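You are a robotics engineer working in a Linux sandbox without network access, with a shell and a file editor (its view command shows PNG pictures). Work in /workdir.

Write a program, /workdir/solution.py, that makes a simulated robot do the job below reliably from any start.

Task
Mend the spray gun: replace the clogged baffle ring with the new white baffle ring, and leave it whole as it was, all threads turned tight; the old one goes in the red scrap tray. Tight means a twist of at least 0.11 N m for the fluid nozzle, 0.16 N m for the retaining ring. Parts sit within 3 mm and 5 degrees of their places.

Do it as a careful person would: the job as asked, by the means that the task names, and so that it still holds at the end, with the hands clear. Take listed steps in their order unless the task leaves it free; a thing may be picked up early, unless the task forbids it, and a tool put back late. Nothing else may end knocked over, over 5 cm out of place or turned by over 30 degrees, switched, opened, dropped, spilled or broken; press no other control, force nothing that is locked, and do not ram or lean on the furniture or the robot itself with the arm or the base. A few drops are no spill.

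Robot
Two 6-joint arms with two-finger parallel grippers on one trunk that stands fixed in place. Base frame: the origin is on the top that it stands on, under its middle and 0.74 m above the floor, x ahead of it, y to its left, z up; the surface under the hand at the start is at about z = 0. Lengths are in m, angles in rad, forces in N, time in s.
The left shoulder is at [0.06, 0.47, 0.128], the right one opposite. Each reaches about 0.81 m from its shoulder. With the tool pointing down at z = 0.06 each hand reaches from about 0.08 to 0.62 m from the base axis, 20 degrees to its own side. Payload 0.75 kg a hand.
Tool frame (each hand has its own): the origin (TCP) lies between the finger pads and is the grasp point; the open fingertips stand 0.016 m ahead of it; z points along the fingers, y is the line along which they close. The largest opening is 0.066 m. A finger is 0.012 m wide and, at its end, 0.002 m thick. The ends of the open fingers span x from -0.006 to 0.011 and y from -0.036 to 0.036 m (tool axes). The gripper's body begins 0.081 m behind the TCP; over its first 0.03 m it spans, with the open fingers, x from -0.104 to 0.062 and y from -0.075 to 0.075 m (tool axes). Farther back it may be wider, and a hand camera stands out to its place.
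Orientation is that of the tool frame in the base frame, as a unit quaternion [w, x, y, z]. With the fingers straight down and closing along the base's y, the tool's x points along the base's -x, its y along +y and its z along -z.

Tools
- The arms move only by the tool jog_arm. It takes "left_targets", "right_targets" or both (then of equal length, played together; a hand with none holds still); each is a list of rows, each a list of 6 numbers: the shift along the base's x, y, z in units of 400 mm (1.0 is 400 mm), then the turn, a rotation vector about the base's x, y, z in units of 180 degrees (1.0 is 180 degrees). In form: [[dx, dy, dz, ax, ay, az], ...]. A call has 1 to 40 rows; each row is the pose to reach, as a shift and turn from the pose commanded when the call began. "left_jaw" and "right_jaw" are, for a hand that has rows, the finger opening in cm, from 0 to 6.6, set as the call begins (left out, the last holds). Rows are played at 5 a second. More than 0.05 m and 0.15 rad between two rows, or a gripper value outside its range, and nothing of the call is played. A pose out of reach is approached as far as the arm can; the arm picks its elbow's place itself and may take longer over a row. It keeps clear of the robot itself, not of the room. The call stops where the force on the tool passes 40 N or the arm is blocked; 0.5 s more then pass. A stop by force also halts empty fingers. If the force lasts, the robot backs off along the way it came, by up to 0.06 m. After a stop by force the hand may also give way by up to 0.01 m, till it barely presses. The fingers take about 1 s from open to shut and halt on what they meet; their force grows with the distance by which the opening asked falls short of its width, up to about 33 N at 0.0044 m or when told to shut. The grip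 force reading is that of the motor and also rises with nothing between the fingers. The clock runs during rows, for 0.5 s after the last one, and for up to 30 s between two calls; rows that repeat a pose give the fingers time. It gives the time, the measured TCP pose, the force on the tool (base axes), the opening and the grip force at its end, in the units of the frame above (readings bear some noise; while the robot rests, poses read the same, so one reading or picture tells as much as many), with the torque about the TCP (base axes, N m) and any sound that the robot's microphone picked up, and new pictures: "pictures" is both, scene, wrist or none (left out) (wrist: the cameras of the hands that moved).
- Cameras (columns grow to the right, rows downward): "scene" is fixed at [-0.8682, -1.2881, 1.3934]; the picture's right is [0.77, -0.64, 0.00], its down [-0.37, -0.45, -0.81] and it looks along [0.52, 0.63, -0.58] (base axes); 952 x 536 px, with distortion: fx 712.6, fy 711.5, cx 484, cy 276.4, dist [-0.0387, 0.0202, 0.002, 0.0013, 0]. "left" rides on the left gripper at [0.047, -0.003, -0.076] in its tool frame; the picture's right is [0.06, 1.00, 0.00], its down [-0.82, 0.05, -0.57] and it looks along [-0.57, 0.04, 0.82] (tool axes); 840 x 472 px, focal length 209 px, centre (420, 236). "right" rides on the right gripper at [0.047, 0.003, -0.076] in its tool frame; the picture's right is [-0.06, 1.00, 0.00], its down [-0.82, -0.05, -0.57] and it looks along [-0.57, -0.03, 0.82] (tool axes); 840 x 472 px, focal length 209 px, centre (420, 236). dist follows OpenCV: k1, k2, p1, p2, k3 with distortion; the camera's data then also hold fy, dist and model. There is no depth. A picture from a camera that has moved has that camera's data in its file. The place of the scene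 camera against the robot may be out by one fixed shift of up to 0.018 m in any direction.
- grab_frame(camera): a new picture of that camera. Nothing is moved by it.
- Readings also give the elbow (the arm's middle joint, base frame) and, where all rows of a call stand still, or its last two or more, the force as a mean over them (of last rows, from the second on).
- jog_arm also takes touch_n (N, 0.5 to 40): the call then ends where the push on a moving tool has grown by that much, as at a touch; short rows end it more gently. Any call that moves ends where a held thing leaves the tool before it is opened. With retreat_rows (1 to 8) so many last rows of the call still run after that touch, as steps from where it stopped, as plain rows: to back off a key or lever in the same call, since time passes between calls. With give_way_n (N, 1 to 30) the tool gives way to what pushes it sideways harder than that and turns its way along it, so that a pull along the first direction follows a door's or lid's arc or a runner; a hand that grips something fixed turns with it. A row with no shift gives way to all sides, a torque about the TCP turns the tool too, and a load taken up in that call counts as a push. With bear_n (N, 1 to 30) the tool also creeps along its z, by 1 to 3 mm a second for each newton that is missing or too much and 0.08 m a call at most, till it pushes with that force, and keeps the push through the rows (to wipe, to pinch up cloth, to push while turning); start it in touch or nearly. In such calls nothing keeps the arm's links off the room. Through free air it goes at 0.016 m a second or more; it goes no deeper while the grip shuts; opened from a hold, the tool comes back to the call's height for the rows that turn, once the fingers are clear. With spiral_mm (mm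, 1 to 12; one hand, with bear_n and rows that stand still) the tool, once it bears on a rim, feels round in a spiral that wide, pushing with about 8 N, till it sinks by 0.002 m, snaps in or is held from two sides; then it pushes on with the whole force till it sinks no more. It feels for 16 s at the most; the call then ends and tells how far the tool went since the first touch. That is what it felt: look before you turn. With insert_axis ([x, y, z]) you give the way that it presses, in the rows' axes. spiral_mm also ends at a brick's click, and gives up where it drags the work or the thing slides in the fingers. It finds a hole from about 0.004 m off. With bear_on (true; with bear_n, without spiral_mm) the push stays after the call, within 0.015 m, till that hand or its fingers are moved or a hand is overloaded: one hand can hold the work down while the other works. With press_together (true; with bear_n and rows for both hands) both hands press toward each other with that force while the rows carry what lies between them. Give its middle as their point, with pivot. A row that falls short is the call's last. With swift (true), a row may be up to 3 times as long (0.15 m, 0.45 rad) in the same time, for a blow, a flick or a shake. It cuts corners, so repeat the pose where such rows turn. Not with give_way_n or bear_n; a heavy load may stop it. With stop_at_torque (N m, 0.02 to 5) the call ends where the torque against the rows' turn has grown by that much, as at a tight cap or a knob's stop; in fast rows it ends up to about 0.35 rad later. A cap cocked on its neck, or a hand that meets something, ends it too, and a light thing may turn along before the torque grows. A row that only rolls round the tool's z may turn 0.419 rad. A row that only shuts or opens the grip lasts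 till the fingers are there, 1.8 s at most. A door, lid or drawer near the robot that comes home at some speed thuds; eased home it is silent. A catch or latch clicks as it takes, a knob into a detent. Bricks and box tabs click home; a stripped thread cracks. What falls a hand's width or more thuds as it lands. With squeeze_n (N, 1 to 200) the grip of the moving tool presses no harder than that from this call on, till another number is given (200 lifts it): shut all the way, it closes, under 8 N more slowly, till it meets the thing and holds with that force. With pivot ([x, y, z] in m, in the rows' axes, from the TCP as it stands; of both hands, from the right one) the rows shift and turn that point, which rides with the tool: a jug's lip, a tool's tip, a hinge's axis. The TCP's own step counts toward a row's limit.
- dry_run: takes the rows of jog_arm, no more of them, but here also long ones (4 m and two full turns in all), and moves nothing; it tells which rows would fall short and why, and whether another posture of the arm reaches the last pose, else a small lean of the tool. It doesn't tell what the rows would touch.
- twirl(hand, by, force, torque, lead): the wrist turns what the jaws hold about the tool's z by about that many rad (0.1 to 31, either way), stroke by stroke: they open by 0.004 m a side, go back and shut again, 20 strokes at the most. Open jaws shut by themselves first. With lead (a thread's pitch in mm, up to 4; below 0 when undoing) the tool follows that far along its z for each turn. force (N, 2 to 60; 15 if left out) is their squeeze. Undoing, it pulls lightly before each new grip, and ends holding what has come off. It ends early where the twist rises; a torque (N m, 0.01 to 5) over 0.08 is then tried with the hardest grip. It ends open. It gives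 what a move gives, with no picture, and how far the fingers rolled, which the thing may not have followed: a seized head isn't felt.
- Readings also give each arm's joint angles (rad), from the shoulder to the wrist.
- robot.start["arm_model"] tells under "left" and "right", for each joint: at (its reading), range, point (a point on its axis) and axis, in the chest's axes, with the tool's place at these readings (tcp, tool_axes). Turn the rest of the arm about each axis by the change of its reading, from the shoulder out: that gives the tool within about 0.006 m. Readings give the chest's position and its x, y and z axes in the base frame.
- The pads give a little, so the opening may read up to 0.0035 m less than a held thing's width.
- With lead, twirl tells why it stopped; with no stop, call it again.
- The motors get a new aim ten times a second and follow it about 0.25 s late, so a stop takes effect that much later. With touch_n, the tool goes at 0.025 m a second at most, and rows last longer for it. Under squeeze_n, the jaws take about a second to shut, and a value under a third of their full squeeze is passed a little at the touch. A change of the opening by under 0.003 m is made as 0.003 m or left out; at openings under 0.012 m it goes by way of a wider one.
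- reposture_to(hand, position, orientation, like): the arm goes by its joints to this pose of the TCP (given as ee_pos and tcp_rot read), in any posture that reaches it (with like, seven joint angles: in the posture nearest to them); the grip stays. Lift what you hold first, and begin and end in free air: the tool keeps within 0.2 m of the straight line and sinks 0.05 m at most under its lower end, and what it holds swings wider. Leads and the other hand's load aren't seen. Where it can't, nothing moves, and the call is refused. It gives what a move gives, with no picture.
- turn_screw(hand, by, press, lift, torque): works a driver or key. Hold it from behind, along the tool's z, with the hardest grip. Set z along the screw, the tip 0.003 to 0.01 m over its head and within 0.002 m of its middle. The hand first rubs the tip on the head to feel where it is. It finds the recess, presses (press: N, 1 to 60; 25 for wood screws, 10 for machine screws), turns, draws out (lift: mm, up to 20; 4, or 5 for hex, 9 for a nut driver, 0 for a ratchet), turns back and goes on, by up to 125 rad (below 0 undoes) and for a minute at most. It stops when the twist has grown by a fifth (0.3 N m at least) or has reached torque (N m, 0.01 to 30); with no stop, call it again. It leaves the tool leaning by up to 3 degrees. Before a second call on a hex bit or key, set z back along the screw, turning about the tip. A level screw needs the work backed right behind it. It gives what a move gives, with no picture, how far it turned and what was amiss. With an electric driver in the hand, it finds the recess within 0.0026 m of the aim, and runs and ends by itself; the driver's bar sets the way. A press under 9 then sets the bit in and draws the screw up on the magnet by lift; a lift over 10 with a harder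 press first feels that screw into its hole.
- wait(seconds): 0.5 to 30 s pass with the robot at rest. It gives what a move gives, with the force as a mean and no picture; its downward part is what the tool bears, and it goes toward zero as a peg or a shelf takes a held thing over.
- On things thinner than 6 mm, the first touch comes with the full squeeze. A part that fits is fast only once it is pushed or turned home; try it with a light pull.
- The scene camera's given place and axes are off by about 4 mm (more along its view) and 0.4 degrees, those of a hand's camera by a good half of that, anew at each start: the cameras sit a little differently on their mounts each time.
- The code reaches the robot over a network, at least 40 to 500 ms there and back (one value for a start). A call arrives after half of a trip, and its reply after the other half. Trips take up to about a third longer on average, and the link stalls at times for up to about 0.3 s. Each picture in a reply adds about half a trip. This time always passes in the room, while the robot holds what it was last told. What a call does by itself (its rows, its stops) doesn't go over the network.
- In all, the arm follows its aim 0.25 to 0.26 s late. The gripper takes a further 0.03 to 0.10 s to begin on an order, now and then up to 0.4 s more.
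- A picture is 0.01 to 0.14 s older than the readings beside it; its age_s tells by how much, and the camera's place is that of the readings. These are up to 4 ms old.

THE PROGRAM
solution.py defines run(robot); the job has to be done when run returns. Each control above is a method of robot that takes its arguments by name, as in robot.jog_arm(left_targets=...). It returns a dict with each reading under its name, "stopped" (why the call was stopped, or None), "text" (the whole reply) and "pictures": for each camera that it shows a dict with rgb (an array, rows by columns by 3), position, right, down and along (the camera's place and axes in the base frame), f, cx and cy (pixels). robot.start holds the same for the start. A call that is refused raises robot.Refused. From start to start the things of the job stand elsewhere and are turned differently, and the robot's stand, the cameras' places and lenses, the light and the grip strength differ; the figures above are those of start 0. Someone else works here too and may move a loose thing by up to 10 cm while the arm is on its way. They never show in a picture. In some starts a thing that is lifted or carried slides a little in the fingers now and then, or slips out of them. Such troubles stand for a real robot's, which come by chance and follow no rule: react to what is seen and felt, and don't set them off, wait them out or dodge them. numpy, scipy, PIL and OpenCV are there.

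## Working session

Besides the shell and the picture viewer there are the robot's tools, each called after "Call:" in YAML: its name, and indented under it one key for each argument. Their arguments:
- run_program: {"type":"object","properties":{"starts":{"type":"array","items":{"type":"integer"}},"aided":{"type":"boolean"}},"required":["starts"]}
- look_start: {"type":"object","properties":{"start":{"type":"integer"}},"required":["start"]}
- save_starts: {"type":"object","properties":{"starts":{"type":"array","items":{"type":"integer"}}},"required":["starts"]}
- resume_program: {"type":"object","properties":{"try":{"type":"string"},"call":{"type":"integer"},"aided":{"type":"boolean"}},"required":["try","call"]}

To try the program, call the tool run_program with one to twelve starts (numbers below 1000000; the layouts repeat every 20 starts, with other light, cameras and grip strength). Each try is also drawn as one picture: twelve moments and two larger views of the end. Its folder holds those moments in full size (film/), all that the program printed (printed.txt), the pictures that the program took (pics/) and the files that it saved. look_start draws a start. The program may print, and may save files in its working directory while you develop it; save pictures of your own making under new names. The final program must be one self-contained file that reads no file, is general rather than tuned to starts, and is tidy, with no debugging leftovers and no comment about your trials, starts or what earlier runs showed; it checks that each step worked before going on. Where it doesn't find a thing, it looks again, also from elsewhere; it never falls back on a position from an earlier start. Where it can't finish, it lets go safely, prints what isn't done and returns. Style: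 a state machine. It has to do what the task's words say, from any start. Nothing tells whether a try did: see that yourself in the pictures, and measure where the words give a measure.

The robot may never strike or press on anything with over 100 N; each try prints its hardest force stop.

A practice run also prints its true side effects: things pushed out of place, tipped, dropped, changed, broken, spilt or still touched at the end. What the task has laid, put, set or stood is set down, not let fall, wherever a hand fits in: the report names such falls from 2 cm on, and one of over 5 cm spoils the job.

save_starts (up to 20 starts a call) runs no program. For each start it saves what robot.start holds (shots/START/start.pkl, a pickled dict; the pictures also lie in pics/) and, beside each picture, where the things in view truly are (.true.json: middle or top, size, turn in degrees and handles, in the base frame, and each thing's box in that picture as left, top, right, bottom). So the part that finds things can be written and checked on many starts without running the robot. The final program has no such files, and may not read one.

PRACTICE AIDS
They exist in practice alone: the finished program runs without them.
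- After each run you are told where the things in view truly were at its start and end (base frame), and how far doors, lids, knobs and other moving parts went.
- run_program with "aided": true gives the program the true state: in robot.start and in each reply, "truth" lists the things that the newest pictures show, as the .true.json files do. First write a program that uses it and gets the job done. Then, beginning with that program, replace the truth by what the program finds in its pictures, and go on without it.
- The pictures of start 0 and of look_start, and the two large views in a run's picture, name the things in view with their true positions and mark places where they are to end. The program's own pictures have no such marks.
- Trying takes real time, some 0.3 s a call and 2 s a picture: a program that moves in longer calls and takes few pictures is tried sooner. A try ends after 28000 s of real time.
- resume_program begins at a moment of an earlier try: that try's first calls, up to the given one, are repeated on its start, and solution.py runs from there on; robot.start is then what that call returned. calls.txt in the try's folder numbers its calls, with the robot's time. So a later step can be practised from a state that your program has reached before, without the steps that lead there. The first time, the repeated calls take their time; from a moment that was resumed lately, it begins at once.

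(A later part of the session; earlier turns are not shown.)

```bash
cd /workdir && cat src/10_geometry.py src/20_vision.py
```

```text
"""Mend the spray gun: take its head apart, change the baffle ring and put the head together again.

Each hand finds the things by laying models of them on its own camera's pictures, and corrects its pose
by the same fit. The job is the state machine STATES, at the end of the file.
"""

import collections
import itertools

import cv2
import numpy as np
from scipy.spatial import ConvexHull
from scipy.spatial.transform import Rotation

MM = 0.001
DEG = np.pi / 180
UP = np.array([0.0, 0.0, 1.0])
HEADINGS = np.arange(0, 360, 15) * DEG


# ---------------------------------------------------------------- geometry

def rot(vector):
    return Rotation.from_rotvec(vector).as_matrix()


def rotvec(matrix):
    return Rotation.from_matrix(matrix).as_rotvec()


def unit(vector):
    return vector / (np.linalg.norm(vector, axis=-1, keepdims=True) + 1e-12)


def ramp(x, low, high):
    return np.clip((x - low) / (high - low), 0, 1)


def wrap(angle, period=2 * np.pi):
    return (angle + period / 2) % period - period / 2


def circle(count):
    angles = np.arange(count) * 2 * np.pi / count
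    return np.c_[np.cos(angles), np.sin(angles), np.zeros(count)]


def downward(heading, lean=0.0):
    """Tool orientation with the fingers down, swung forward by `lean`, turned about the vertical."""
    return rot(UP * heading) @ rot([0, -lean, 0]) @ np.diag([-1.0, 1.0, -1.0])


class Pose:
    """A rigid transform; calling it maps points."""

    def __init__(self, R=None, t=(0, 0, 0)):
        self.R = np.eye(3) if R is None else np.array(R, float)
        self.t = np.array(t, float)

    @staticmethod
    def upright(x, y, z=0.0, yaw=0.0):
        return Pose(rot(UP * yaw), [x, y, z])

    def __matmul__(self, other):
        return Pose(self.R @ other.R, self.R @ other.t + self.t)

    def __call__(self, points):
        return np.asarray(points) @ self.R.T + self.t

    def inv(self):
        return Pose(self.R.T, -self.R.T @ self.t)

    def shifted(self, shift):
        return Pose(self.R, self.t + shift)

    def nudged(self, twist):
        """Turned about its own origin by twist[:3], shifted by twist[3:]."""
        return Pose(rot(twist[:3]) @ self.R, self.t + twist[3:])

    def twist_from(self, other):
        return np.r_[rotvec(self.R @ other.R.T), self.t - other.t]

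    @property
    def yaw(self):
        return np.arctan2(-self.R[0, 1], self.R[1, 1])

    @property
    def tilt(self):
        return np.arccos(np.clip(self.R[2, 2], -1, 1))


# ------------------------------------------------------------------ solids
# A solid gives points on its outline as seen from an eye (with their tangents and a point
# inside), and tells which other points it hides. Sizes are given in millimetres.

class Box:
    """A box with rounded edges."""

    def __init__(self, x, y, z, colour=None, radius=0.0, spacing=6.0):
        self.low, self.high = np.sort([x, y, z], axis=1).T * MM
        self.colour, self.radius = colour, radius * MM
        self.middle = (self.low + self.high) / 2
        self.hull = np.array(list(itertools.product(*zip(self.low, self.high))))
        half = (self.high - self.low) / 2 - self.radius
        points, tangents, across = [], [], []
        for axis in range(3):
            count = int(2 * half[axis] / (spacing * MM))
            first, second = np.eye(3)[(axis + 1) % 3], np.eye(3)[(axis + 2) % 3]
            for a, b in [(1, 1), (1, -1), (-1, 1), (-1, -1)]:
                for along in (np.arange(count) + 0.5) / max(count, 1) * 2 - 1:
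                    points.append(self.middle + half * (np.eye(3)[axis] * along + a * first + b * second))
                    tangents.append(np.eye(3)[axis])
                    across.append([a * first, b * second])
        self.points, self.tangents, self.across = map(np.array, (points, tangents, across))

    def outline(self, eye):
        view = np.einsum('nij,nj->ni', self.across, eye - self.points)
        sine = np.minimum(self.radius / (np.linalg.norm(view, axis=1, keepdims=True) + 1e-9), 1)
        view = unit(view)
        side = np.sign(view[:, :1] - view[:, 1:]) * view[:, ::-1] * [-1, 1]
        normal = sine * view + np.sqrt(1 - sine ** 2) * side
        seen = normal.min(axis=1) >= 0
        points = self.points + self.radius * np.einsum('ni,nij->nj', normal, self.across)
        return points[seen], self.tangents[seen], np.tile(self.middle, (seen.sum(), 1))

    def hides(self, eye, points):
        ray = points - eye + 1e-9
        grow = 0.8 * MM - 0.3 * self.radius
        a, b = (self.low - grow - eye) / ray, (self.high + grow - eye) / ray
        return blocks(ray, np.minimum(a, b).max(axis=1), np.maximum(a, b).min(axis=1))


class Basin(Box):
    """A box that is open at the top."""

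    def hides(self, eye, points):
        return np.zeros(len(points), bool)


class Drum:
    """A cylinder about the z axis. `rims` names what of it gives a dependable edge: the far or near
    half of its top rim, the rim of a bore, the near half of its bottom rim, its sides."""

    def __init__(self, radius, z, colour=None, rims='far near', count=48):
        self.radius, (self.bottom, self.top) = radius * MM, np.array(z) * MM
        self.colour, self.rims = colour, rims.split()
        self.out = circle(count)
        self.hull = np.vstack([self.out * self.radius + UP * z for z in (self.bottom, self.top)])

    def outline(self, eye):
        facing = self.out @ eye > self.radius
        parts = []
        for name, z, seen, inside in [('far', self.top, ~facing, 0), ('near', self.top, facing, 0),
                                      ('bore', self.top, facing | ~facing, 2), ('bottom', self.bottom, facing, 0)]:
            if name in self.rims:
                rim = self.out[seen] * self.radius
                parts.append((rim + UP * z, np.cross(UP, self.out[seen]), rim * inside + UP * z))
        distance = np.hypot(eye[0], eye[1])
        if 'sides' in self.rims and distance > 1.3 * self.radius:
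            heights = np.arange(self.bottom + 2 * MM, self.top - MM, 3 * MM)[:, None] * UP
            for sign in (-1, 1):
                angle = np.arctan2(eye[1], eye[0]) + sign * np.arccos(self.radius / distance)
                foot = self.radius * np.array([np.cos(angle), np.sin(angle), 0])
                parts.append((foot + heights, np.tile(UP, (len(heights), 1)), heights))
        return tuple(np.vstack(column) for column in zip(*parts))

    def hides(self, eye, points):
        ray = points - eye + 1e-9
        grow = 0.6 * MM
        a, b = (ray[:, :2] ** 2).sum(axis=1), ray[:, :2] @ eye[:2]
        square = b * b - a * (eye[:2] @ eye[:2] - (self.radius + grow) ** 2)
        root = np.sqrt(np.maximum(square, 0))
        low, high = (self.bottom - grow - eye[2]) / ray[:, 2], (self.top + grow - eye[2]) / ray[:, 2]
        return (square > 0) & blocks(ray, np.maximum((-b - root) / a, np.minimum(low, high)),
                                     np.minimum((-b + root) / a, np.maximum(low, high)))


class Holes:
    """Eight dark holes in a circle on a level face."""

    colour = 'hole'

    def __init__(self, pitch, radius, z):
        self.middles = np.repeat(circle(8) * pitch + UP * z, 8, axis=0) * MM
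        self.hull = self.middles + np.tile(circle(8), (8, 1)) * radius * MM

    def outline(self, eye):
        return self.hull, np.cross(UP, unit(self.hull - self.middles)), self.middles

    def hides(self, eye, points):
        return np.zeros(len(points), bool)


class Convex:
    """The convex hull of some corners."""

    def __init__(self, corners):
        self.hull = np.array(corners) * MM
        self.middle = self.hull.mean(axis=0)
        self.planes = np.unique(ConvexHull(self.hull).equations.round(9), axis=0)

    def hides(self, eye, points):
        ray = points - eye
        slope = ray @ self.planes[:, :3].T + 1e-12
        crossing = (0.6 * MM - self.planes @ np.r_[eye, 1]) / slope
        return blocks(ray, np.where(slope < 0, crossing, -9).max(axis=1), np.where(slope > 0, crossing, 9).min(axis=1))


class Turned:
    """A body of revolution that gives its outer outline from any side. It is made of convex pieces,
    each a list of (radius, z)."""

    def __init__(self, colour, *pieces):
        self.colour = colour
        self.pieces = [Convex(np.vstack([circle(24) * radius + UP * z for radius, z in piece])) for piece in pieces]
        self.hull = np.vstack([piece.hull for piece in self.pieces])

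    def outline(self, eye):
        parts = []
        for piece in self.pieces:
            rays, (along, *across) = piece.hull - eye, np.linalg.svd([piece.middle - eye])[2]
            flat = rays @ np.transpose(across) / (rays @ along)[:, None] * np.linalg.norm(piece.middle - eye)
            order = cv2.convexHull(np.float32(flat / MM), returnPoints=False)[:, 0]
            order = np.r_[order, order[0]]
            lengths = np.r_[0, np.cumsum(np.linalg.norm(np.diff(flat[order], axis=0), axis=1))]
            place = np.interp(np.arange(0, lengths[-1], 1.8 * MM), lengths, np.arange(len(order)))
            first, second = piece.hull[order[place.astype(int)]], piece.hull[order[place.astype(int) + 1]]
            points = first + (place % 1)[:, None] * (second - first)
            free = ~np.any([other.hides(eye, 2 * points - eye) & (other is not piece) for other in self.pieces], axis=0)
            parts.append((points[free], unit(second - first)[free], np.tile(piece.middle, (free.sum(), 1))))
        return tuple(np.vstack(column) for column in zip(*parts))

    def hides(self, eye, points):
        return np.any([piece.hides(eye, points) for piece in self.pieces], axis=0)


class Wedge(Convex):
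    """A block that tapers in x from its foot to its top; all its edges in sight count."""

    colour = 'metal'

    def __init__(self, foot, top, y, z):
        super().__init__([[a, b, height] for height, x in zip(z, (foot, top)) for a in x for b in y])
        corners = self.hull
        on = abs(np.c_[corners, np.ones(8)] @ self.planes.T) < 1e-7
        points, tangents, faces = [], [], []
        for a, b in itertools.combinations(range(8), 2):
            edge = corners[b] - corners[a]
            if (on[a] & on[b]).sum() == 2 and np.linalg.norm(edge) > 4 * MM:
                for share in (0.2, 0.4, 0.6, 0.8):
                    points.append(corners[a] + share * edge)
                    tangents.append(unit(edge))
                    faces.append(on[a] & on[b])
        self.points, self.tangents, self.faces = map(np.array, (points, tangents, faces))

    def outline(self, eye):
        seen = (self.faces & (self.planes @ np.r_[eye, 1] > 0)).any(axis=1)
        return self.points[seen], self.tangents[seen], np.tile(self.middle, (seen.sum(), 1))


class Finger:
    """The three straight edges of a fingertip as the hand camera sees them, in the tool frame."""

    CORNERS = np.array([[14.9, 17.0, -20], [8.05, 0.4, 16.2], [-1.8, 0.0, 15.3], [-14.8, 3.6, -19.7]]) * MM
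    colour = 'dark'

    def __init__(self, side, gap):
        self.corners = (self.CORNERS + [0, gap / 2, 0]) * [1, side, 1]

    def outline(self, eye):
        points, tangents = [], []
        for i, shares in enumerate([np.linspace(.1, .93, 14), np.linspace(.25, .75, 4), np.linspace(.07, .95, 14)]):
            edge = self.corners[i + 1] - self.corners[i]
            points.append(self.corners[i] + shares[:, None] * edge)
            tangents.append(np.tile(unit(edge), (len(shares), 1)))
        points = np.vstack(points)
        return points, np.vstack(tangents), np.tile(self.corners.mean(axis=0), (len(points), 1))

    def hides(self, eye, points):
        return np.zeros(len(points), bool)


class Blind:
    """A solid that only hides others."""

    colour = None

    def __init__(self, solid):
        self.hides = solid.hides


def blocks(ray, enter, leave):
    return (enter < leave) & (leave > 0) & (enter < 1 - 2.5 * MM / np.linalg.norm(ray, axis=1))


class Body:
    """Solids at a pose. `slack` is how far a fit may expect it to be from its prior: turn (3), shift (3)."""

    def __init__(self, solids, pose, slack=(0,) * 6):
        self.solids, self.pose, self.slack = solids, pose, np.array(slack, float)
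        self.prior = None
        self.support = self.edges = 0.0

    def seen(self, share, least):
        """Whether the last fit found enough of its outline."""
        return self.support > max(share * self.edges, least)

    def shadow(self):
        return Body([Blind(solid) for solid in self.solids], self.pose)


def slack(tilt=0.0, yaw=0.0, xy=0.0, z=0.0):
    return np.array([tilt * DEG, tilt * DEG, yaw * DEG, xy * MM, xy * MM, z * MM])


def grid(reach, step):
    """All twists within a reach, a step apart."""
    axes = [np.arange(-round(r / s), round(r / s) + 1) * s if r else [0.0] for r, s in zip(reach, step)]
    return np.stack(np.meshgrid(*axes), axis=-1).reshape(-1, 6)


# ------------------------------------------------------------------ vision

COARSE, MEDIUM, FINE = [16, 12, 10, 8, 6, 4, 3, 2, 2], [8, 6, 4, 3, 2, 2], [3, 3, 2, 2]     # pixels, fit by fit


class View:
    """A hand camera's picture, with maps of how much each pixel looks like each material."""

    TABLE = (-0.05, -0.12)      # log(red / green), log(blue / green) of the bench top

    def __init__(self, picture):
        self.rgb = np.asarray(picture['rgb'])
        self.focal = np.array([picture['f'], picture.get('fy', picture['f'])])
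        self.centre = np.array([picture['cx'], picture['cy']]) - 0.5
        if 'dist' in picture:
            matrix = np.array([[self.focal[0], 0, self.centre[0]], [0, self.focal[1], self.centre[1]], [0, 0, 1]])
            self.rgb = cv2.undistort(self.rgb, matrix, np.asarray(picture['dist'], float))
        self.size = np.array(self.rgb.shape[1::-1])
        image = cv2.GaussianBlur(self.rgb.astype(np.float32), (0, 0), 0.6)
        self.glare = ramp(image[..., 2], 235, 250) * ramp(image[..., 2] - image[..., 0], 10, 30)     # washed-out blue
        red, blue = self.chroma(image)
        bench = ((abs(red - self.TABLE[0]) < 0.075) & (abs(blue - self.TABLE[1]) < 0.1)
                 & (image[..., 1] > 60) & (image[..., 1] < 235))
        if bench.mean() > 0.03:
            cast = [self.TABLE[0] - np.median(red[bench]), 0, self.TABLE[1] - np.median(blue[bench])]
            image *= np.exp(cast).astype(np.float32)
        self.image = image
        self.red, self.blue = self.chroma(image)
        self.maps = {}
        self.covered = np.zeros(self.rgb.shape[:2], np.uint8)

    @staticmethod
    def chroma(image):
        logs = np.log(image + 8)
        return logs[..., 0] - logs[..., 1], logs[..., 2] - logs[..., 1]

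    def material(self, name):
        if name not in self.maps:
            red, blue, light = self.red, self.blue, self.image.max(axis=2)
            self.maps[name] = {
                'vice': lambda: ramp(blue, -0.02, 0.2) * ramp(red, -0.75, -0.45),
                'ring': lambda: np.maximum(ramp(-red, 0.25, 0.5) * ramp(blue, -0.15, 0.05), self.glare),
                'brass': lambda: ramp(-blue, 0.25, 0.6) * ramp(red, -0.25, -0.05) * ramp(-blue - 1.5 * red, -0.1, 0.15),
                'wood': lambda: ramp(red - blue, 0.15, 0.42) * ramp(-red, -0.5, -0.35),
                'red': lambda: ramp(red, 0.15, 0.5) * ramp(blue + 0.5 * red, -0.1, 0.1),
                'paper': lambda: np.maximum(ramp(red, -0.01, 0.03) * ramp(light, 70, 100), ramp(light, 242, 250))
                * ramp(-red, -0.16, -0.12) * ramp(blue, -0.2, -0.15),
                'dark': lambda: ramp(-light, -110, -60),
                'odd': lambda: self.oddness() * ramp(light, 25, 70),
            }[name]().astype(np.float32)
        return self.maps[name]

    def oddness(self):
        """How much each pixel differs in hue from most of those around it."""
        chroma = np.dstack([self.red, self.blue])
        coded = np.uint8(np.clip(chroma[::4, ::4, [0, 1, 1]] * 120 + 128, 0, 255))
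        ground = (cv2.resize(cv2.medianBlur(coded, 23), self.rgb.shape[1::-1])[..., :2] - 128.0) / 120
        return ramp(np.linalg.norm(chroma - ground, axis=2) / (0.06 + 0.5 * np.linalg.norm(ground, axis=2)), 0.3, 0.9)

    def project(self, points):
        """Pixels of points in the camera frame."""
        return points[..., :2] / np.maximum(points[..., 2:], 1e-3) * self.focal + self.centre

    def on_level(self, camera, pixels, z):
        """Where the rays through the pixels meet the height z, and whether they go down to it."""
        pixels = np.atleast_2d(pixels)
        rays = np.c_[(pixels - self.centre) / self.focal, np.ones(len(pixels))] @ camera.R.T
        return camera.t + rays * ((z - camera.t[2]) / np.minimum(rays[:, 2:], -1e-3)), rays[:, 2] < -0.1

    @staticmethod
    def sample(image, pixels):
        pixels = pixels.astype(np.float32)
        return cv2.remap(image, pixels[..., 0], pixels[..., 1], cv2.INTER_LINEAR, borderMode=cv2.BORDER_REPLICATE)

    def change(self, image, pixels, way):
        return self.sample(image, pixels - way) - self.sample(image, pixels + way)

    def cover_fingers(self, mount, gap):
        for side in (-1, 1):
            a, b, c, d = self.project(mount.inv()(Finger(side, gap).corners))
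            far = [[self.centre[0] + side * 2000, a[1] - 25], a + [0, -12]]
            outline = np.array(far + [a, b, c, c + 4 * (d - c), [self.centre[0] + side * 2000, 2000]])
            cv2.fillPoly(self.covered, [outline.astype(np.int32)], 1)
        self.covered = cv2.dilate(self.covered, np.ones((5, 5), np.uint8))

    def paint(self, points, inside=1, edge=7):
        """Mask the edge of the outline of some points in the camera frame; mask its inside, clear it or leave it."""
        if points[:, 2].min() > 0.005:
            outline = cv2.convexHull(self.project(points).round().astype(np.int32))
            if inside is not None:
                cv2.fillConvexPoly(self.covered, outline, inside)
            cv2.polylines(self.covered, [outline], True, 1, edge)

    def cover(self, camera, body):
        """Mask a body, all but a bore that is wide enough to look through."""
        place = camera.inv() @ body.pose
        self.paint(place(np.vstack([solid.hull for solid in body.solids])))
        for solid in body.solids:
            if isinstance(solid, Drum) and 'bore' in solid.rims and solid.radius > 10 * MM:
                self.paint(place(solid.out * solid.radius + UP * solid.top), 0)

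    def find_edges(self, pixels, normals, colour, reach):
        """Along each outward normal: how far off the material ends, and how surely (0 to 1).
        Shiny metal has no colour of its own: any sharp step close by is taken for its edge."""
        steps = np.arange(-reach - 4, reach + 4.01, 0.5)
        lines = pixels[:, None] + steps[:, None] * normals[:, None]
        sideways = (normals[:, ::-1] * [-1, 1])[:, None]
        shade = sum(self.sample(self.image, lines + k * sideways) for k in (-1, 0, 1)) / 3
        inner = np.arange(8, len(steps) - 8)
        if colour == 'metal':
            drop = np.linalg.norm(shade[:, inner - 2] - shade[:, inner + 2], axis=2)
            drop = drop / (drop + 20) * (reach <= 4)
        elif colour == 'hole':
            drop = np.maximum((shade[:, inner + 2] - shade[:, inner - 2]).sum(axis=2), 0)
            drop = drop / (drop + 35) * (reach <= 4)
        else:
            share = sum(self.sample(self.material(colour), lines + k * sideways) for k in (-1, 0, 1)) / 3
            drop = sum(share[:, inner - k] - share[:, inner + k] for k in (2, 3, 4)) / 3
        best = np.argmax(drop - 0.25 * (steps[inner] / reach) ** 2, axis=1)
        rows, window = np.arange(len(pixels)), np.arange(-5, 6)
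        shade = shade[rows[:, None], inner[best][:, None] + window]
        step = shade[:, 1:3].mean(axis=1) - shade[:, -3:-1].mean(axis=1)
        slope = np.einsum('nkc,nc->nk', shade[:, :-2] - shade[:, 2:], unit(step))
        slope = np.maximum(slope - 0.4 * slope.max(axis=1, keepdims=True), 0) + 1e-9
        offsets = steps[inner[best]] + 0.5 * (slope @ window[1:-1]) / slope.sum(axis=1)
        return offsets, ramp(drop[rows, best], 0.2, 0.6) * ramp(np.linalg.norm(step, axis=1), 8, 35)

    def outlines(self, camera, bodies):
        """The outline points in sight, as (body, colour, points, pixels, outward normals)."""
        pieces = []
        for body in bodies:
            eye = body.pose.inv()(camera.t)
            for solid in body.solids:
                if solid.colour:
                    points, tangents, inside = solid.outline(eye)
                    pieces.append((body, solid, body.pose(points), tangents @ body.pose.R.T, body.pose(inside)))
        if not pieces:
            return []
        points, tangents, inside = (np.vstack([piece[k] for piece in pieces]) for k in (2, 3, 4))
        owner = np.repeat(np.arange(len(pieces)), [len(piece[2]) for piece in pieces])
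        to_camera = camera.inv()
        pixels = self.project(to_camera(points))
        normals = unit(self.project(to_camera(points + 1e-4 * tangents)) - pixels)[:, ::-1] * [-1, 1]
        normals *= np.sign(((pixels - self.project(to_camera(inside))) * normals).sum(axis=1))[:, None]
        seen = ((to_camera(points)[:, 2] > 0.02) & (pixels > 4).all(axis=1) & (pixels < self.size - 5).all(axis=1)
                & (abs((unit(points - camera.t) * tangents).sum(axis=1)) < 0.97))
        seen[seen] = self.covered[tuple(np.round(pixels[seen]).astype(int).T[::-1])] == 0
        for body in bodies:
            local = body.pose.inv()
            eye, others = local(camera.t), local(points)
            for solid in body.solids:
                own = np.array([piece[0] is body and piece[1] is solid for piece in pieces])[owner]
                seen &= own | ~solid.hides(eye, others)
        chosen = [seen & (owner == k) for k in range(len(pieces))]
        return [(piece[0], piece[1].colour, points[c], pixels[c], normals[c])
                for piece, c in zip(pieces, chosen) if c.any()]

    def edginess(self, pixels, normals, colour, span):
        """How much the material seems to end at each pixel, across the given normals."""
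        if colour == 'metal':
            across, along = (np.linalg.norm(self.change(self.image, pixels, span * way), axis=-1)
                             for way in (normals, normals[:, ::-1] * [-1, 1]))
            score = (across - along) / (across + along + 10 * span)
        elif colour == 'hole':
            rise = -self.change(self.image, pixels, span * normals).sum(axis=-1)
            score = rise / (abs(rise) + 35 * span)
        else:
            score = self.change(self.material(colour), pixels, (span + 0.5) * normals)
        return score * (self.sample(self.covered, pixels) == 0) * ((pixels > 0) & (pixels < self.size)).all(axis=-1)

    def score(self, camera, bodies, twists, others, span):
        """How well the bodies' outlines lie on the picture's edges after each twist about the first one's origin."""
        origin, turns = bodies[0].pose.t, Rotation.from_rotvec(twists[:, :3]).as_matrix()
        score, count = np.zeros(len(twists)), 10
        for owner, colour, points, _, normals in self.outlines(camera, [*bodies, *others]):
            if owner in bodies:
                moved = (points - origin) @ turns.transpose(0, 2, 1) + origin + twists[:, None, 3:]
                score += self.edginess(self.project(camera.inv()(moved)), normals, colour, span).sum(axis=1)
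                count += len(points)
        return score / count

    def search(self, camera, bodies, reach, step, others=(), span=1.0):
        return search([(self, camera)], bodies, reach, step, others, span)

    def fit(self, tool, mount, tool_slack, bodies, reaches, start=None):
        """Lay the bodies' outlines on the picture's edges by moving the tool and the bodies within
        their slack. Returns the tool's pose; updates each body's pose and support."""
        slacks = np.concatenate([tool_slack] + [body.slack for body in bodies])
        priors = [tool] + [body.prior or body.pose for body in bodies]
        tool = start or tool
        for reach in reaches:
            camera = tool @ mount
            hessian, gradient = np.eye(len(slacks)), np.zeros(len(slacks))
            for body in bodies:
                body.support = body.edges = 0.0
            for body, colour, points, pixels, normals in self.outlines(camera, bodies):
                offsets, trust = self.find_edges(pixels, normals, colour, reach)
                body.support += (trust * (abs(offsets) < 1.2)).sum()
                body.edges += len(offsets)
                depth = camera.inv()(points)[:, 2:]
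                pull = np.c_[normals * self.focal, -((pixels - self.centre) * normals).sum(axis=1)] / depth @ camera.R.T
                jacobian = np.zeros((len(points), len(slacks)))
                jacobian[:, :6] = -np.c_[np.cross(points - tool.t, pull), pull]
                column = 6 * (1 + bodies.index(body))
                jacobian[:, column:column + 6] = np.c_[np.cross(points - body.pose.t, pull), pull]
                jacobian *= slacks
                spread = max(0.5, reach / 3)
                weights = trust / (spread ** 2 + offsets ** 2)
                hessian += jacobian.T @ (jacobian * weights[:, None])
                gradient += jacobian.T @ (weights * offsets)
            poses = [tool] + [body.pose for body in bodies]
            drift = np.concatenate([pose.twist_from(prior) for pose, prior in zip(poses, priors)])
            step = np.linalg.solve(hessian, gradient - drift / np.maximum(slacks, 1e-6) * (slacks > 0)) * slacks
            tool = tool.nudged(step[:6])
            for body, twist in zip(bodies, step[6:].reshape(-1, 6)):
                body.pose = body.pose.nudged(twist)
        return tool

    def island(self, camera, point):
        """How clearly something else than wood lies at a point, with wood all round it (0 to 1)."""
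        core, shore = (self.project(camera.inv()(point + circle(24) * radius))[None] for radius in (2 * MM, 16 * MM))
        free = self.sample(self.covered, shore) == 0
        around = (self.sample(self.material('wood'), shore) * free).sum() / (free.sum() + 1)
        return ramp(around, 0.55, 0.8) * ramp(around - self.sample(self.material('wood'), core).mean(), 0.25, 0.55)

    def blobs(self, camera, colour, z, least=12):
        """The patches of a material, largest first, as points at the height z."""
        mask = ((self.material(colour) > 0.6) & (self.covered == 0)).astype(np.uint8)
        mask = cv2.morphologyEx(mask, cv2.MORPH_OPEN, np.ones((2, 2)))
        count, labels, stats, _ = cv2.connectedComponentsWithStats(mask)
        found = []
        for label in sorted(range(1, count), key=lambda k: -stats[k, cv2.CC_STAT_AREA])[:20]:
            if stats[label, cv2.CC_STAT_AREA] >= least:
                points, below = self.on_level(camera, np.argwhere(labels == label)[:, ::-1], z)
                if below.mean() > 0.5:
                    found.append(points[below])
        return found


def search(shots, bodies, reach, step, others=(), span=1.0):
    """The twist that best lays the bodies on some views, each with its camera's pose, and its score."""
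    twists = grid(reach, step)
    score = np.mean([view.score(camera, bodies, twists, others, span) for view, camera in shots], axis=0)
    score -= 0.02 * ((twists / np.maximum(reach, 1e-9)) ** 2).sum(axis=1)
    return twists[score.argmax()], score.max()
```

```bash
cd /workdir && cat src/30_models.py src/40_arm.py
```

```text
# ------------------------------------------------------------------ things
# The gun's frame stands on the bench under the spray axis, with x away from the grip.
# A part's frame is at the middle of its underside.

class Station:
    """A thing on the bench that a hand takes its bearings from. It is looked for around patches
    of a colour that lie at `mark` in its frame, and looks the same after a turn by `period`.
    A `crown` is what it bears at first, and tells its ends apart."""

    def __init__(self, name, solids=(), colour=None, mark=(0, 0, 0), period=0, floor=0, crown=()):
        self.name, self.solids, self.colour, self.period, self.crown = name, solids, colour, period, crown
        self.mark, self.floor = np.array(mark) * MM, floor * MM


class Part:
    """A part of the gun's head. `postures` gives its solids for each tilt (in degrees) at which it can lie.
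    In millimetres: its width between the pads; how far the fingertips stay above its underside; the heights
    of that underside on the gun where it is home, where it rests before it is screwed on, and where it clears
    all; and its place along the board. `contrast` is how well it stands out on the bench."""

    def __init__(self, name, postures, width, tip, home, rest, clear, spot=0, tight=0.0, period=0, contrast=1.0):
        self.name, self.tight, self.period, self.contrast = name, tight, period * DEG, contrast
        self.postures = {tilt * DEG: solids for tilt, solids in postures.items()}
        self.solids, self.shape, *_ = postures.values()
        self.figure = postures[max(tilt for tilt in postures if tilt < 180)]      # its full outline from any side
        self.width, self.tip, self.home, self.rest, self.clear, self.spot = (
            np.array([width, tip, home, rest, clear, spot]) * MM)
        self.guided = self.rest + 0.2 * (self.clear - self.rest)       # below this it can only slide home
        self.radius = self.solids[0].radius
        self.hull = np.vstack([solid.hull for solid in self.solids])
        self.height = self.hull[:, 2].max()
        self.middle = UP * min(self.height / 2, self.tip + 5 * MM)

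    def posture(self, pose):
        return min(self.postures, key=lambda tilt: abs(tilt - pose.tilt))

    def on_side(self, pose):
        return 0 < self.posture(pose) < np.pi

    def body(self, pose):
        return Body(self.postures[self.posture(pose)], pose)

    def turns(self):
        """The orientations in which it is looked for on the bench."""
        return [rot(UP * yaw) @ rot([tilt, 0, 0]) for tilt in self.postures
                for yaw in (np.arange(0, 360, 30) * DEG if 0 < tilt < np.pi else [0.0])]

    def resting(self, R, point):
        """Its pose, turned by R, with its middle over a point and its lowest edge at that point's height."""
        return Pose(R, point - np.r_[(R @ self.middle)[:2], (self.hull @ R[2]).min()])

    def settled(self, pose, z):
        """How it comes to lie on a level at z when it is let go at a pose."""
        R = rot(unit(np.cross(UP, pose.R[:, 2])) * (self.posture(pose) - pose.tilt)) @ pose.R
        return self.resting(R, np.r_[pose(self.middle)[:2], z])

    def grasp(self, pose, heading, lean):
        """The tool's pose for taking it. Aslant or on its side, it is taken across its axis."""
        if np.sin(pose.tilt) > 0.2:
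            heading += wrap(np.arctan2(pose.R[1, 2], pose.R[0, 2]) - heading, np.pi)
            point, deeper = pose(self.middle), np.clip(self.radius - 10 * MM, 0, 6 * MM) * self.on_side(pose)
        else:
            foot = pose.t - UP * self.height * bool(self.posture(pose))
            point, deeper = foot + UP * (self.tip + 5 * MM * (np.cos(lean) + abs(np.sin(lean)))), 0.0
        return Pose(downward(heading, lean), point) @ Pose(t=UP * deeper - PAD)


PAD = np.array([3, 0, 11]) * MM                                 # the middle of the pads, in the tool frame
GUN = Station('spray gun', [
    Box((-128.3, 40.1), (-50, 50), (0, 9.5), 'vice', 3),
    Box((-114.2, -51.1), (15.4, 38.4), (8, 82.7), 'vice', 3.1),
    Box((-114.2, -51.1), (-15.4, -38.4), (8, 82.7), 'vice', 3.1),
    Box((-114, -49), (-15, 15), (60, 85)), Box((-150, 0), (-11, 11), (60, 90)), Box((-90, 0), (-8, 8), (100, 112)),
    Box((0, 40), (-10, 10), (40, 125)), Box((-112, -52), (-66, -58), (45, 55)), Drum(14, (12, 130))],
    'vice', (-55, 0, 30), 2 * np.pi, 9.5, crown=[Drum(23.4, (136.3, 160.3), 'ring', 'far')])
BOARD = Station('parts board', [Box((-110, 110), (-60, 60), (0, 8), 'wood', spacing=8)], 'wood', (0, 0, 8), np.pi, 8)
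TRAY = Station('scrap tray', [Basin((-65, 65), (-50, 50), (0, 28), 'red', 3)], 'red', (0, 0, 20), np.pi, 4)
BENCH = Station('bench')
PERCH = Station('top of the gun')                               # where a part that has fallen may hang askew
POST = [Drum(18.2, (132, 144.6)), Drum(4.5, (145, 162)), Drum(4.04, (160, 165.1), 'metal', count=16)]
NECK = [Drum(18.2, (132, 144.6), 'metal')] + POST[1:]          # its rim is dependable only where it is bare
PIN = np.array([-75, 20, 14.5]) * MM                            # where the spare baffle sits on the board
PIN_RADIUS = 7.5 * MM

RING = Part('retaining ring',
            {0: [Drum(23.4, (0, 24), 'ring'), Drum(14.17, (23, 24), 'ring', 'bore')],
             90: [Turned('ring', [(23.4, 0), (23.4, 24)])],
             180: [Drum(23.4, (24, 0), 'ring'), Drum(19, (1, 0), 'metal', 'bore')]},
            45.2, 5, 136.3, 141.3, 194, 82, tight=0.16)
CAP = Part('air cap',
           {0: [Drum(16.2, (0, 2.5), 'brass', 'bottom'), Drum(13.65, (2, 27.1), 'brass', 'far'),
                Drum(3.3, (26, 27.1), 'metal', 'bore', 16), Wedge((7.3, 13.1), (10.5, 12.9), (-3.8, 3.8), (27.1, 37.8)),
                Wedge((-7.3, -13.1), (-10.5, -12.9), (-3.8, 3.8), (27.1, 37.8))],
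            **dict.fromkeys((96, 133), [Turned('brass', [(16.2, 0), (16.2, 2.5)], [(13.65, 2), (13.65, 27.1)])])},
           27, 11, 152.8, 152.8, 184, 33, period=180)
NOZZLE = Part('fluid nozzle',
              {0: [Drum(9.8, (0, 13.2), 'metal', 'far near bottom', 32), Drum(6, (13, 18)),
                   Drum(1.97, (20, 27.8), 'metal', count=16)],
               90: [Turned('metal', [(7, 0), (7, 13.2), (1.8, 22.5)],       # slim, as its flanks mirror the bench
                           [(1.8, 22), (1.8, 27.8)])],
               119: [Turned('metal', [(9.2, 0), (9.2, 13.2)], [(6, 13), (1.8, 22.5), (1.8, 27.8)]),
                     Drum(4.8, (1, 0), 'metal', 'bore', 20)]},
              18.5, 3, 152.8, 157.3, 168, -20, tight=0.11, contrast=0.62)
OLD_BAFFLE, NEW_BAFFLE = (
    Part(name,
         {0: [Drum(16.5, (0, 8.4), 'metal', 'far'), Drum(5.04, (7, 8.4), 'metal', 'bore', 20), Holes(11.5, 1.7, 8.4)],
          90: [Turned('metal', [(16.5, 0), (16.5, 8.4)])],
          180: [Drum(16.5, (8.4, 0), 'metal', 'far'), Drum(5.04, (1, 0), 'metal', 'bore', 20)]},
         32, 2.3, 145, 145, 168, period=45)
    for name in ('clogged baffle ring', 'white baffle ring'))

MOUNTS = {'right': Pose(rot([-0.4683, -0.4975, 1.5752]), [0.047, 0.003, -0.076]),
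          'left': Pose(rot([-0.4903, -0.4607, 1.4596]), [0.047, -0.003, -0.076])}


# --------------------------------------------------------------------- arm

class Trouble(Exception):
    """A step did not work."""


class Arm:
    """One arm, moved in joint space so that each joint's friction and sag can be allowed for."""

    JOINTS = [0, 1, 3, 4, 5, 6]
    STICTION = np.array([3.5, 6.5, 8, 3.5, 4.5, 4]) * 1e-3     # how far the aim leads a moving joint
    BURDEN = np.array([0, 0.36, 0, 0, 0, 0])                    # and how much farther for each radian of sag
    SCATTER = np.array([2, 4, 4, 2, 2.5, 2]) * 1e-3            # how well a joint that moves can be placed
    TOLERANCE = np.array([0.6 * DEG, 0.6 * DEG, 1.0 * DEG, 0.4 * MM, 0.4 * MM, 1.5 * MM])
    WRIST_STIFFNESS = 9.5                                       # N m per rad
    FRICTION_N = 14                                             # an upward force over this is a true touch
    SUBSETS = [np.array(s) for s in itertools.product([False, True], repeat=6)]

    def __init__(self, robot, side):
        self.robot, self.side = robot, side
        model, chest = robot.start['arm_model'][side], np.array(robot.start['chest position'])
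        self.rest, self.limits, points, axes = (np.array(model[key], float)[self.JOINTS]
                                                for key in ('at', 'range', 'point', 'axis'))
        self.signs = np.where([1, 0, 0, 1, 0, 1], np.sign(axes[0, 2]), 1)       # the left arm is a mirror image
        self.rest, self.points, self.axes = self.rest * self.signs, points + chest, unit(axes) * self.signs[:, None]
        self.shoulder = self.points[1]
        self.rest_pose = Pose(Rotation.from_matrix(np.array(model['tool_axes']).T).as_matrix(), model['tcp'] + chest)
        self.error = np.zeros(6)                                # from the pose that is read to the true one
        self.sag = np.array([0, -16, -9, 0, 0, 0]) * 1e-3
        self.adrift = True                                      # whether the commanded pose is in doubt
        self.take(robot.start)
        self.command, self.aim = Pose(downward(0), self.read.t), self.joints + self.sag

    def take(self, reply):
        self.posture = list(reply[self.side + '_joint angles'])
        self.joints = np.array(self.posture)[self.JOINTS] * self.signs
        self.gap = reply[self.side + '_finger_gap']
        self.torque = np.array(reply[self.side + '_wrist_torque'])
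        self.leaning = reply[self.side + '_wrist_force'][2] > self.FRICTION_N
        self.read = self.forward(self.joints)[0]

    @property
    def pose(self):
        return self.read.nudged(self.error)

    def forward(self, joints):
        pose, axes, points = Pose(), [], []
        for angle, point, axis in zip(joints - self.rest, self.points, self.axes):
            axes.append(pose.R @ axis)
            points.append(pose(point))
            turn = rot(axis * angle)
            pose = pose @ Pose(turn, point - turn @ point)
        pose = pose @ self.rest_pose
        return pose, np.c_[axes, np.cross(axes, pose.t - np.array(points))].T

    def solve(self, pose, joints):
        """The joint readings at a true pose, next to the given ones; None where it is out of reach."""
        goal = Pose(rot(-self.error[:3]) @ pose.R, pose.t - self.error[3:])
        for _ in range(25):
            there, jacobian = self.forward(joints)
            miss = goal.twist_from(there)
            if np.linalg.norm(miss) < 1e-5:
                joints = wrap(joints)
                inside = (joints > self.limits[:, 0] + 0.05) & (joints < self.limits[:, 1] - 0.05)
                return joints if inside.all() and 0.4 < joints[2] < 2.76 else None
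            step = np.linalg.solve(jacobian.T @ jacobian + 1e-6 * np.eye(6), jacobian.T @ miss)
            joints = joints + step / max(1, abs(step).max() / 0.3)
        return None

    def reach(self, pose):
        """The joint readings at a true pose, in the elbow-up posture."""
        x, y, _ = pose.t - self.shoulder
        azimuth = np.arctan2(y, x)
        return self.solve(pose, np.array([azimuth, 0.2, 1.2, 0, 1.7, wrap(azimuth - pose.yaw)]))

    def elbow(self, joints):
        turned = rot(self.axes[0] * (joints[0] - self.rest[0])) @ rot(self.axes[1] * (joints[1] - self.rest[1]))
        return self.shoulder + turned @ (self.points[2] - self.shoulder)

    def anchor(self, pose):
        """Go to a pose in free air by an absolute order, so that the commanded pose is known."""
        x, y, z, w = Rotation.from_matrix(pose.R).as_quat()
        self.take(self.robot.reposture_to(hand=self.side, position=pose.t.tolist(), orientation=[w, x, y, z],
                                          like=self.posture))
        aim = self.solve(pose.nudged(self.error), self.joints)
        self.command, self.aim, self.adrift = pose, self.joints if aim is None else aim, False

    def play(self, aims, jaw=None, **options):
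        """Send joint aims as rows, with more between them where a step is too long."""
        if jaw is not None:
            options[self.side + '_jaw'] = round(float(jaw) * 100, 2)
        steps = [(self.aim, self.command)]
        for aim in aims:
            last, twist = steps[-1][0], self.forward(aim)[0].twist_from(steps[-1][1])
            count = int(max(np.linalg.norm(twist[:3]) / 0.142, np.linalg.norm(twist[3:]) / 0.04)) + 1
            steps += [(between, self.forward(between)[0]) for between in np.linspace(last, aim, count + 1)[1:]]
        for first in range(1, len(steps), 40):
            twists = [pose.twist_from(self.command) for _, pose in steps[first:first + 40]]
            rows = [np.r_[twist[3:] / 0.4, twist[:3] / np.pi].tolist() for twist in twists]
            reply = self.robot.jog_arm(**{self.side + '_targets': rows}, **options)
            self.take(reply)
            self.aim, self.command = steps[first:first + 40][-1]
            if reply['stopped']:
                self.aim, self.command, self.adrift = self.joints, self.read, True
                raise Trouble(f'the {self.side} arm was stopped: {reply["stopped"]}')
            if np.linalg.norm(self.command.t - self.read.t) > 0.04:
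                self.aim, self.command, self.adrift = self.joints, self.read, True
                self.anchor(self.read)
                raise Trouble(f'the {self.side} arm has fallen short')

    def follow(self, path, learn=0.25):
        """Run through joint positions, each joint's aim leading by its friction; end relaxed."""
        path = np.array(path)
        friction = self.STICTION + self.BURDEN * np.clip(-self.sag, 0.005, 0.025)
        lead = np.clip(np.diff(path, axis=0, prepend=[self.joints]) / 1e-4, -1, 1) * friction
        aims = list(path + self.sag + lead)
        self.play(aims + [aims[-1]] * 2 + [path[-1] + self.sag])
        if not self.leaning:
            self.sag += learn * np.clip(path[-1] - self.joints, -0.015, 0.015)

    def glide(self, target, pace=25 * MM):
        """Take the tool along a straight line, while the wrist's joints turn evenly to where they end."""
        end, path = self.reach(target), []
        if end is None:
            raise Trouble(f'the {self.side} arm cannot reach {target.t.round(3)}')
        way = self.forward(end)[0].t - self.read.t
        count = int(max(np.linalg.norm(way) / pace, abs(end - self.joints).max() / 0.09)) + 1
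        for share in np.arange(1, count + 1) / count:
            joints = self.joints + share * (end - self.joints)
            for _ in range(5):
                there, jacobian = self.forward(joints)
                joints[:3] += np.linalg.lstsq(jacobian[3:, :3], self.read.t + share * way - there.t, rcond=0.02)[0]
            path.append(joints)
        self.follow(path)

    def miss(self, target):
        """How many tolerances the tool is from a pose."""
        return np.linalg.norm(target.twist_from(self.pose) / self.TOLERANCE)

    def trim(self, target, learn=0.25):
        """Make a small move with just those joints that promise the closest result."""
        jacobian = self.forward(self.joints)[1] / self.TOLERANCE[:, None]
        wanted = target.twist_from(self.pose) / self.TOLERANCE
        options = []
        for subset in self.SUBSETS:
            step = np.zeros(6)
            step[subset] = np.linalg.lstsq(jacobian[:, subset], wanted, rcond=None)[0]
            cost = ((wanted - jacobian @ step) ** 2).sum() + ((jacobian * self.SCATTER * subset) ** 2).sum()
            options.append((cost, step))
        step = min(options, key=lambda option: option[0])[1]
        count = 2 + int(np.linalg.norm(wanted[3:] * self.TOLERANCE[3:]) / (3 * MM))
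        if step.any():
            self.follow([self.joints + step * (k + 1) / count for k in range(count)], learn)
        return step.any()

    def settle(self, target, within=1.2, tries=6):
        """Trim until the tool is within so many tolerances of a pose, or just over what it comes down on."""
        if np.linalg.norm(target.t - self.pose.t) > 12 * MM or self.miss(target) > 40:
            self.glide(target)
        for _ in range(tries):
            if self.leaning:
                target = Pose(target.R, [*target.t[:2], self.pose.t[2] + 2 * MM])
            if self.miss(target) < within or not self.trim(target):
                break

    def stir(self, target, radius):
        """Spiral out from a pose, and back to it the other way round."""
        shares = np.linspace(0.15, 1, 13)
        offsets = radius * np.sqrt(shares) * np.exp(3.5j * np.pi * shares)
        path = [self.solve(target.shifted([offset.real, offset.imag, 0]), self.joints)
                for offset in [*offsets, *offsets[-2::-1], 0]]
        if all(joints is not None for joints in path):
            self.follow(path, learn=0)

    def roll(self, angle, press=0.0):
        """Turn the wrist alone (positive is clockwise from above), aiming `press` lower."""
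        down = np.linalg.solve(self.forward(self.joints)[1], [0, 0, 0, 0, 0, -press])
        count = int(abs(angle) / 0.14) + 1
        aims = [self.aim + down + np.eye(6)[5] * angle * (k + 1) / count for k in range(count)]
        self.play(aims)

    def effort(self):
        """The wrist's clockwise twist, friction included: by its motor, and by how far it trails its aim."""
        return (self.torque[2] + self.WRIST_STIFFNESS * (self.aim[5] - self.joints[5] - 0.004)) / 2

    def jaws(self, gap, squeeze=None):
        """Open to a gap, or shut with a force, holding still."""
        options = {'squeeze_n': squeeze} if squeeze else {}
        self.play([self.aim] * 6, jaw=gap, **options)
```

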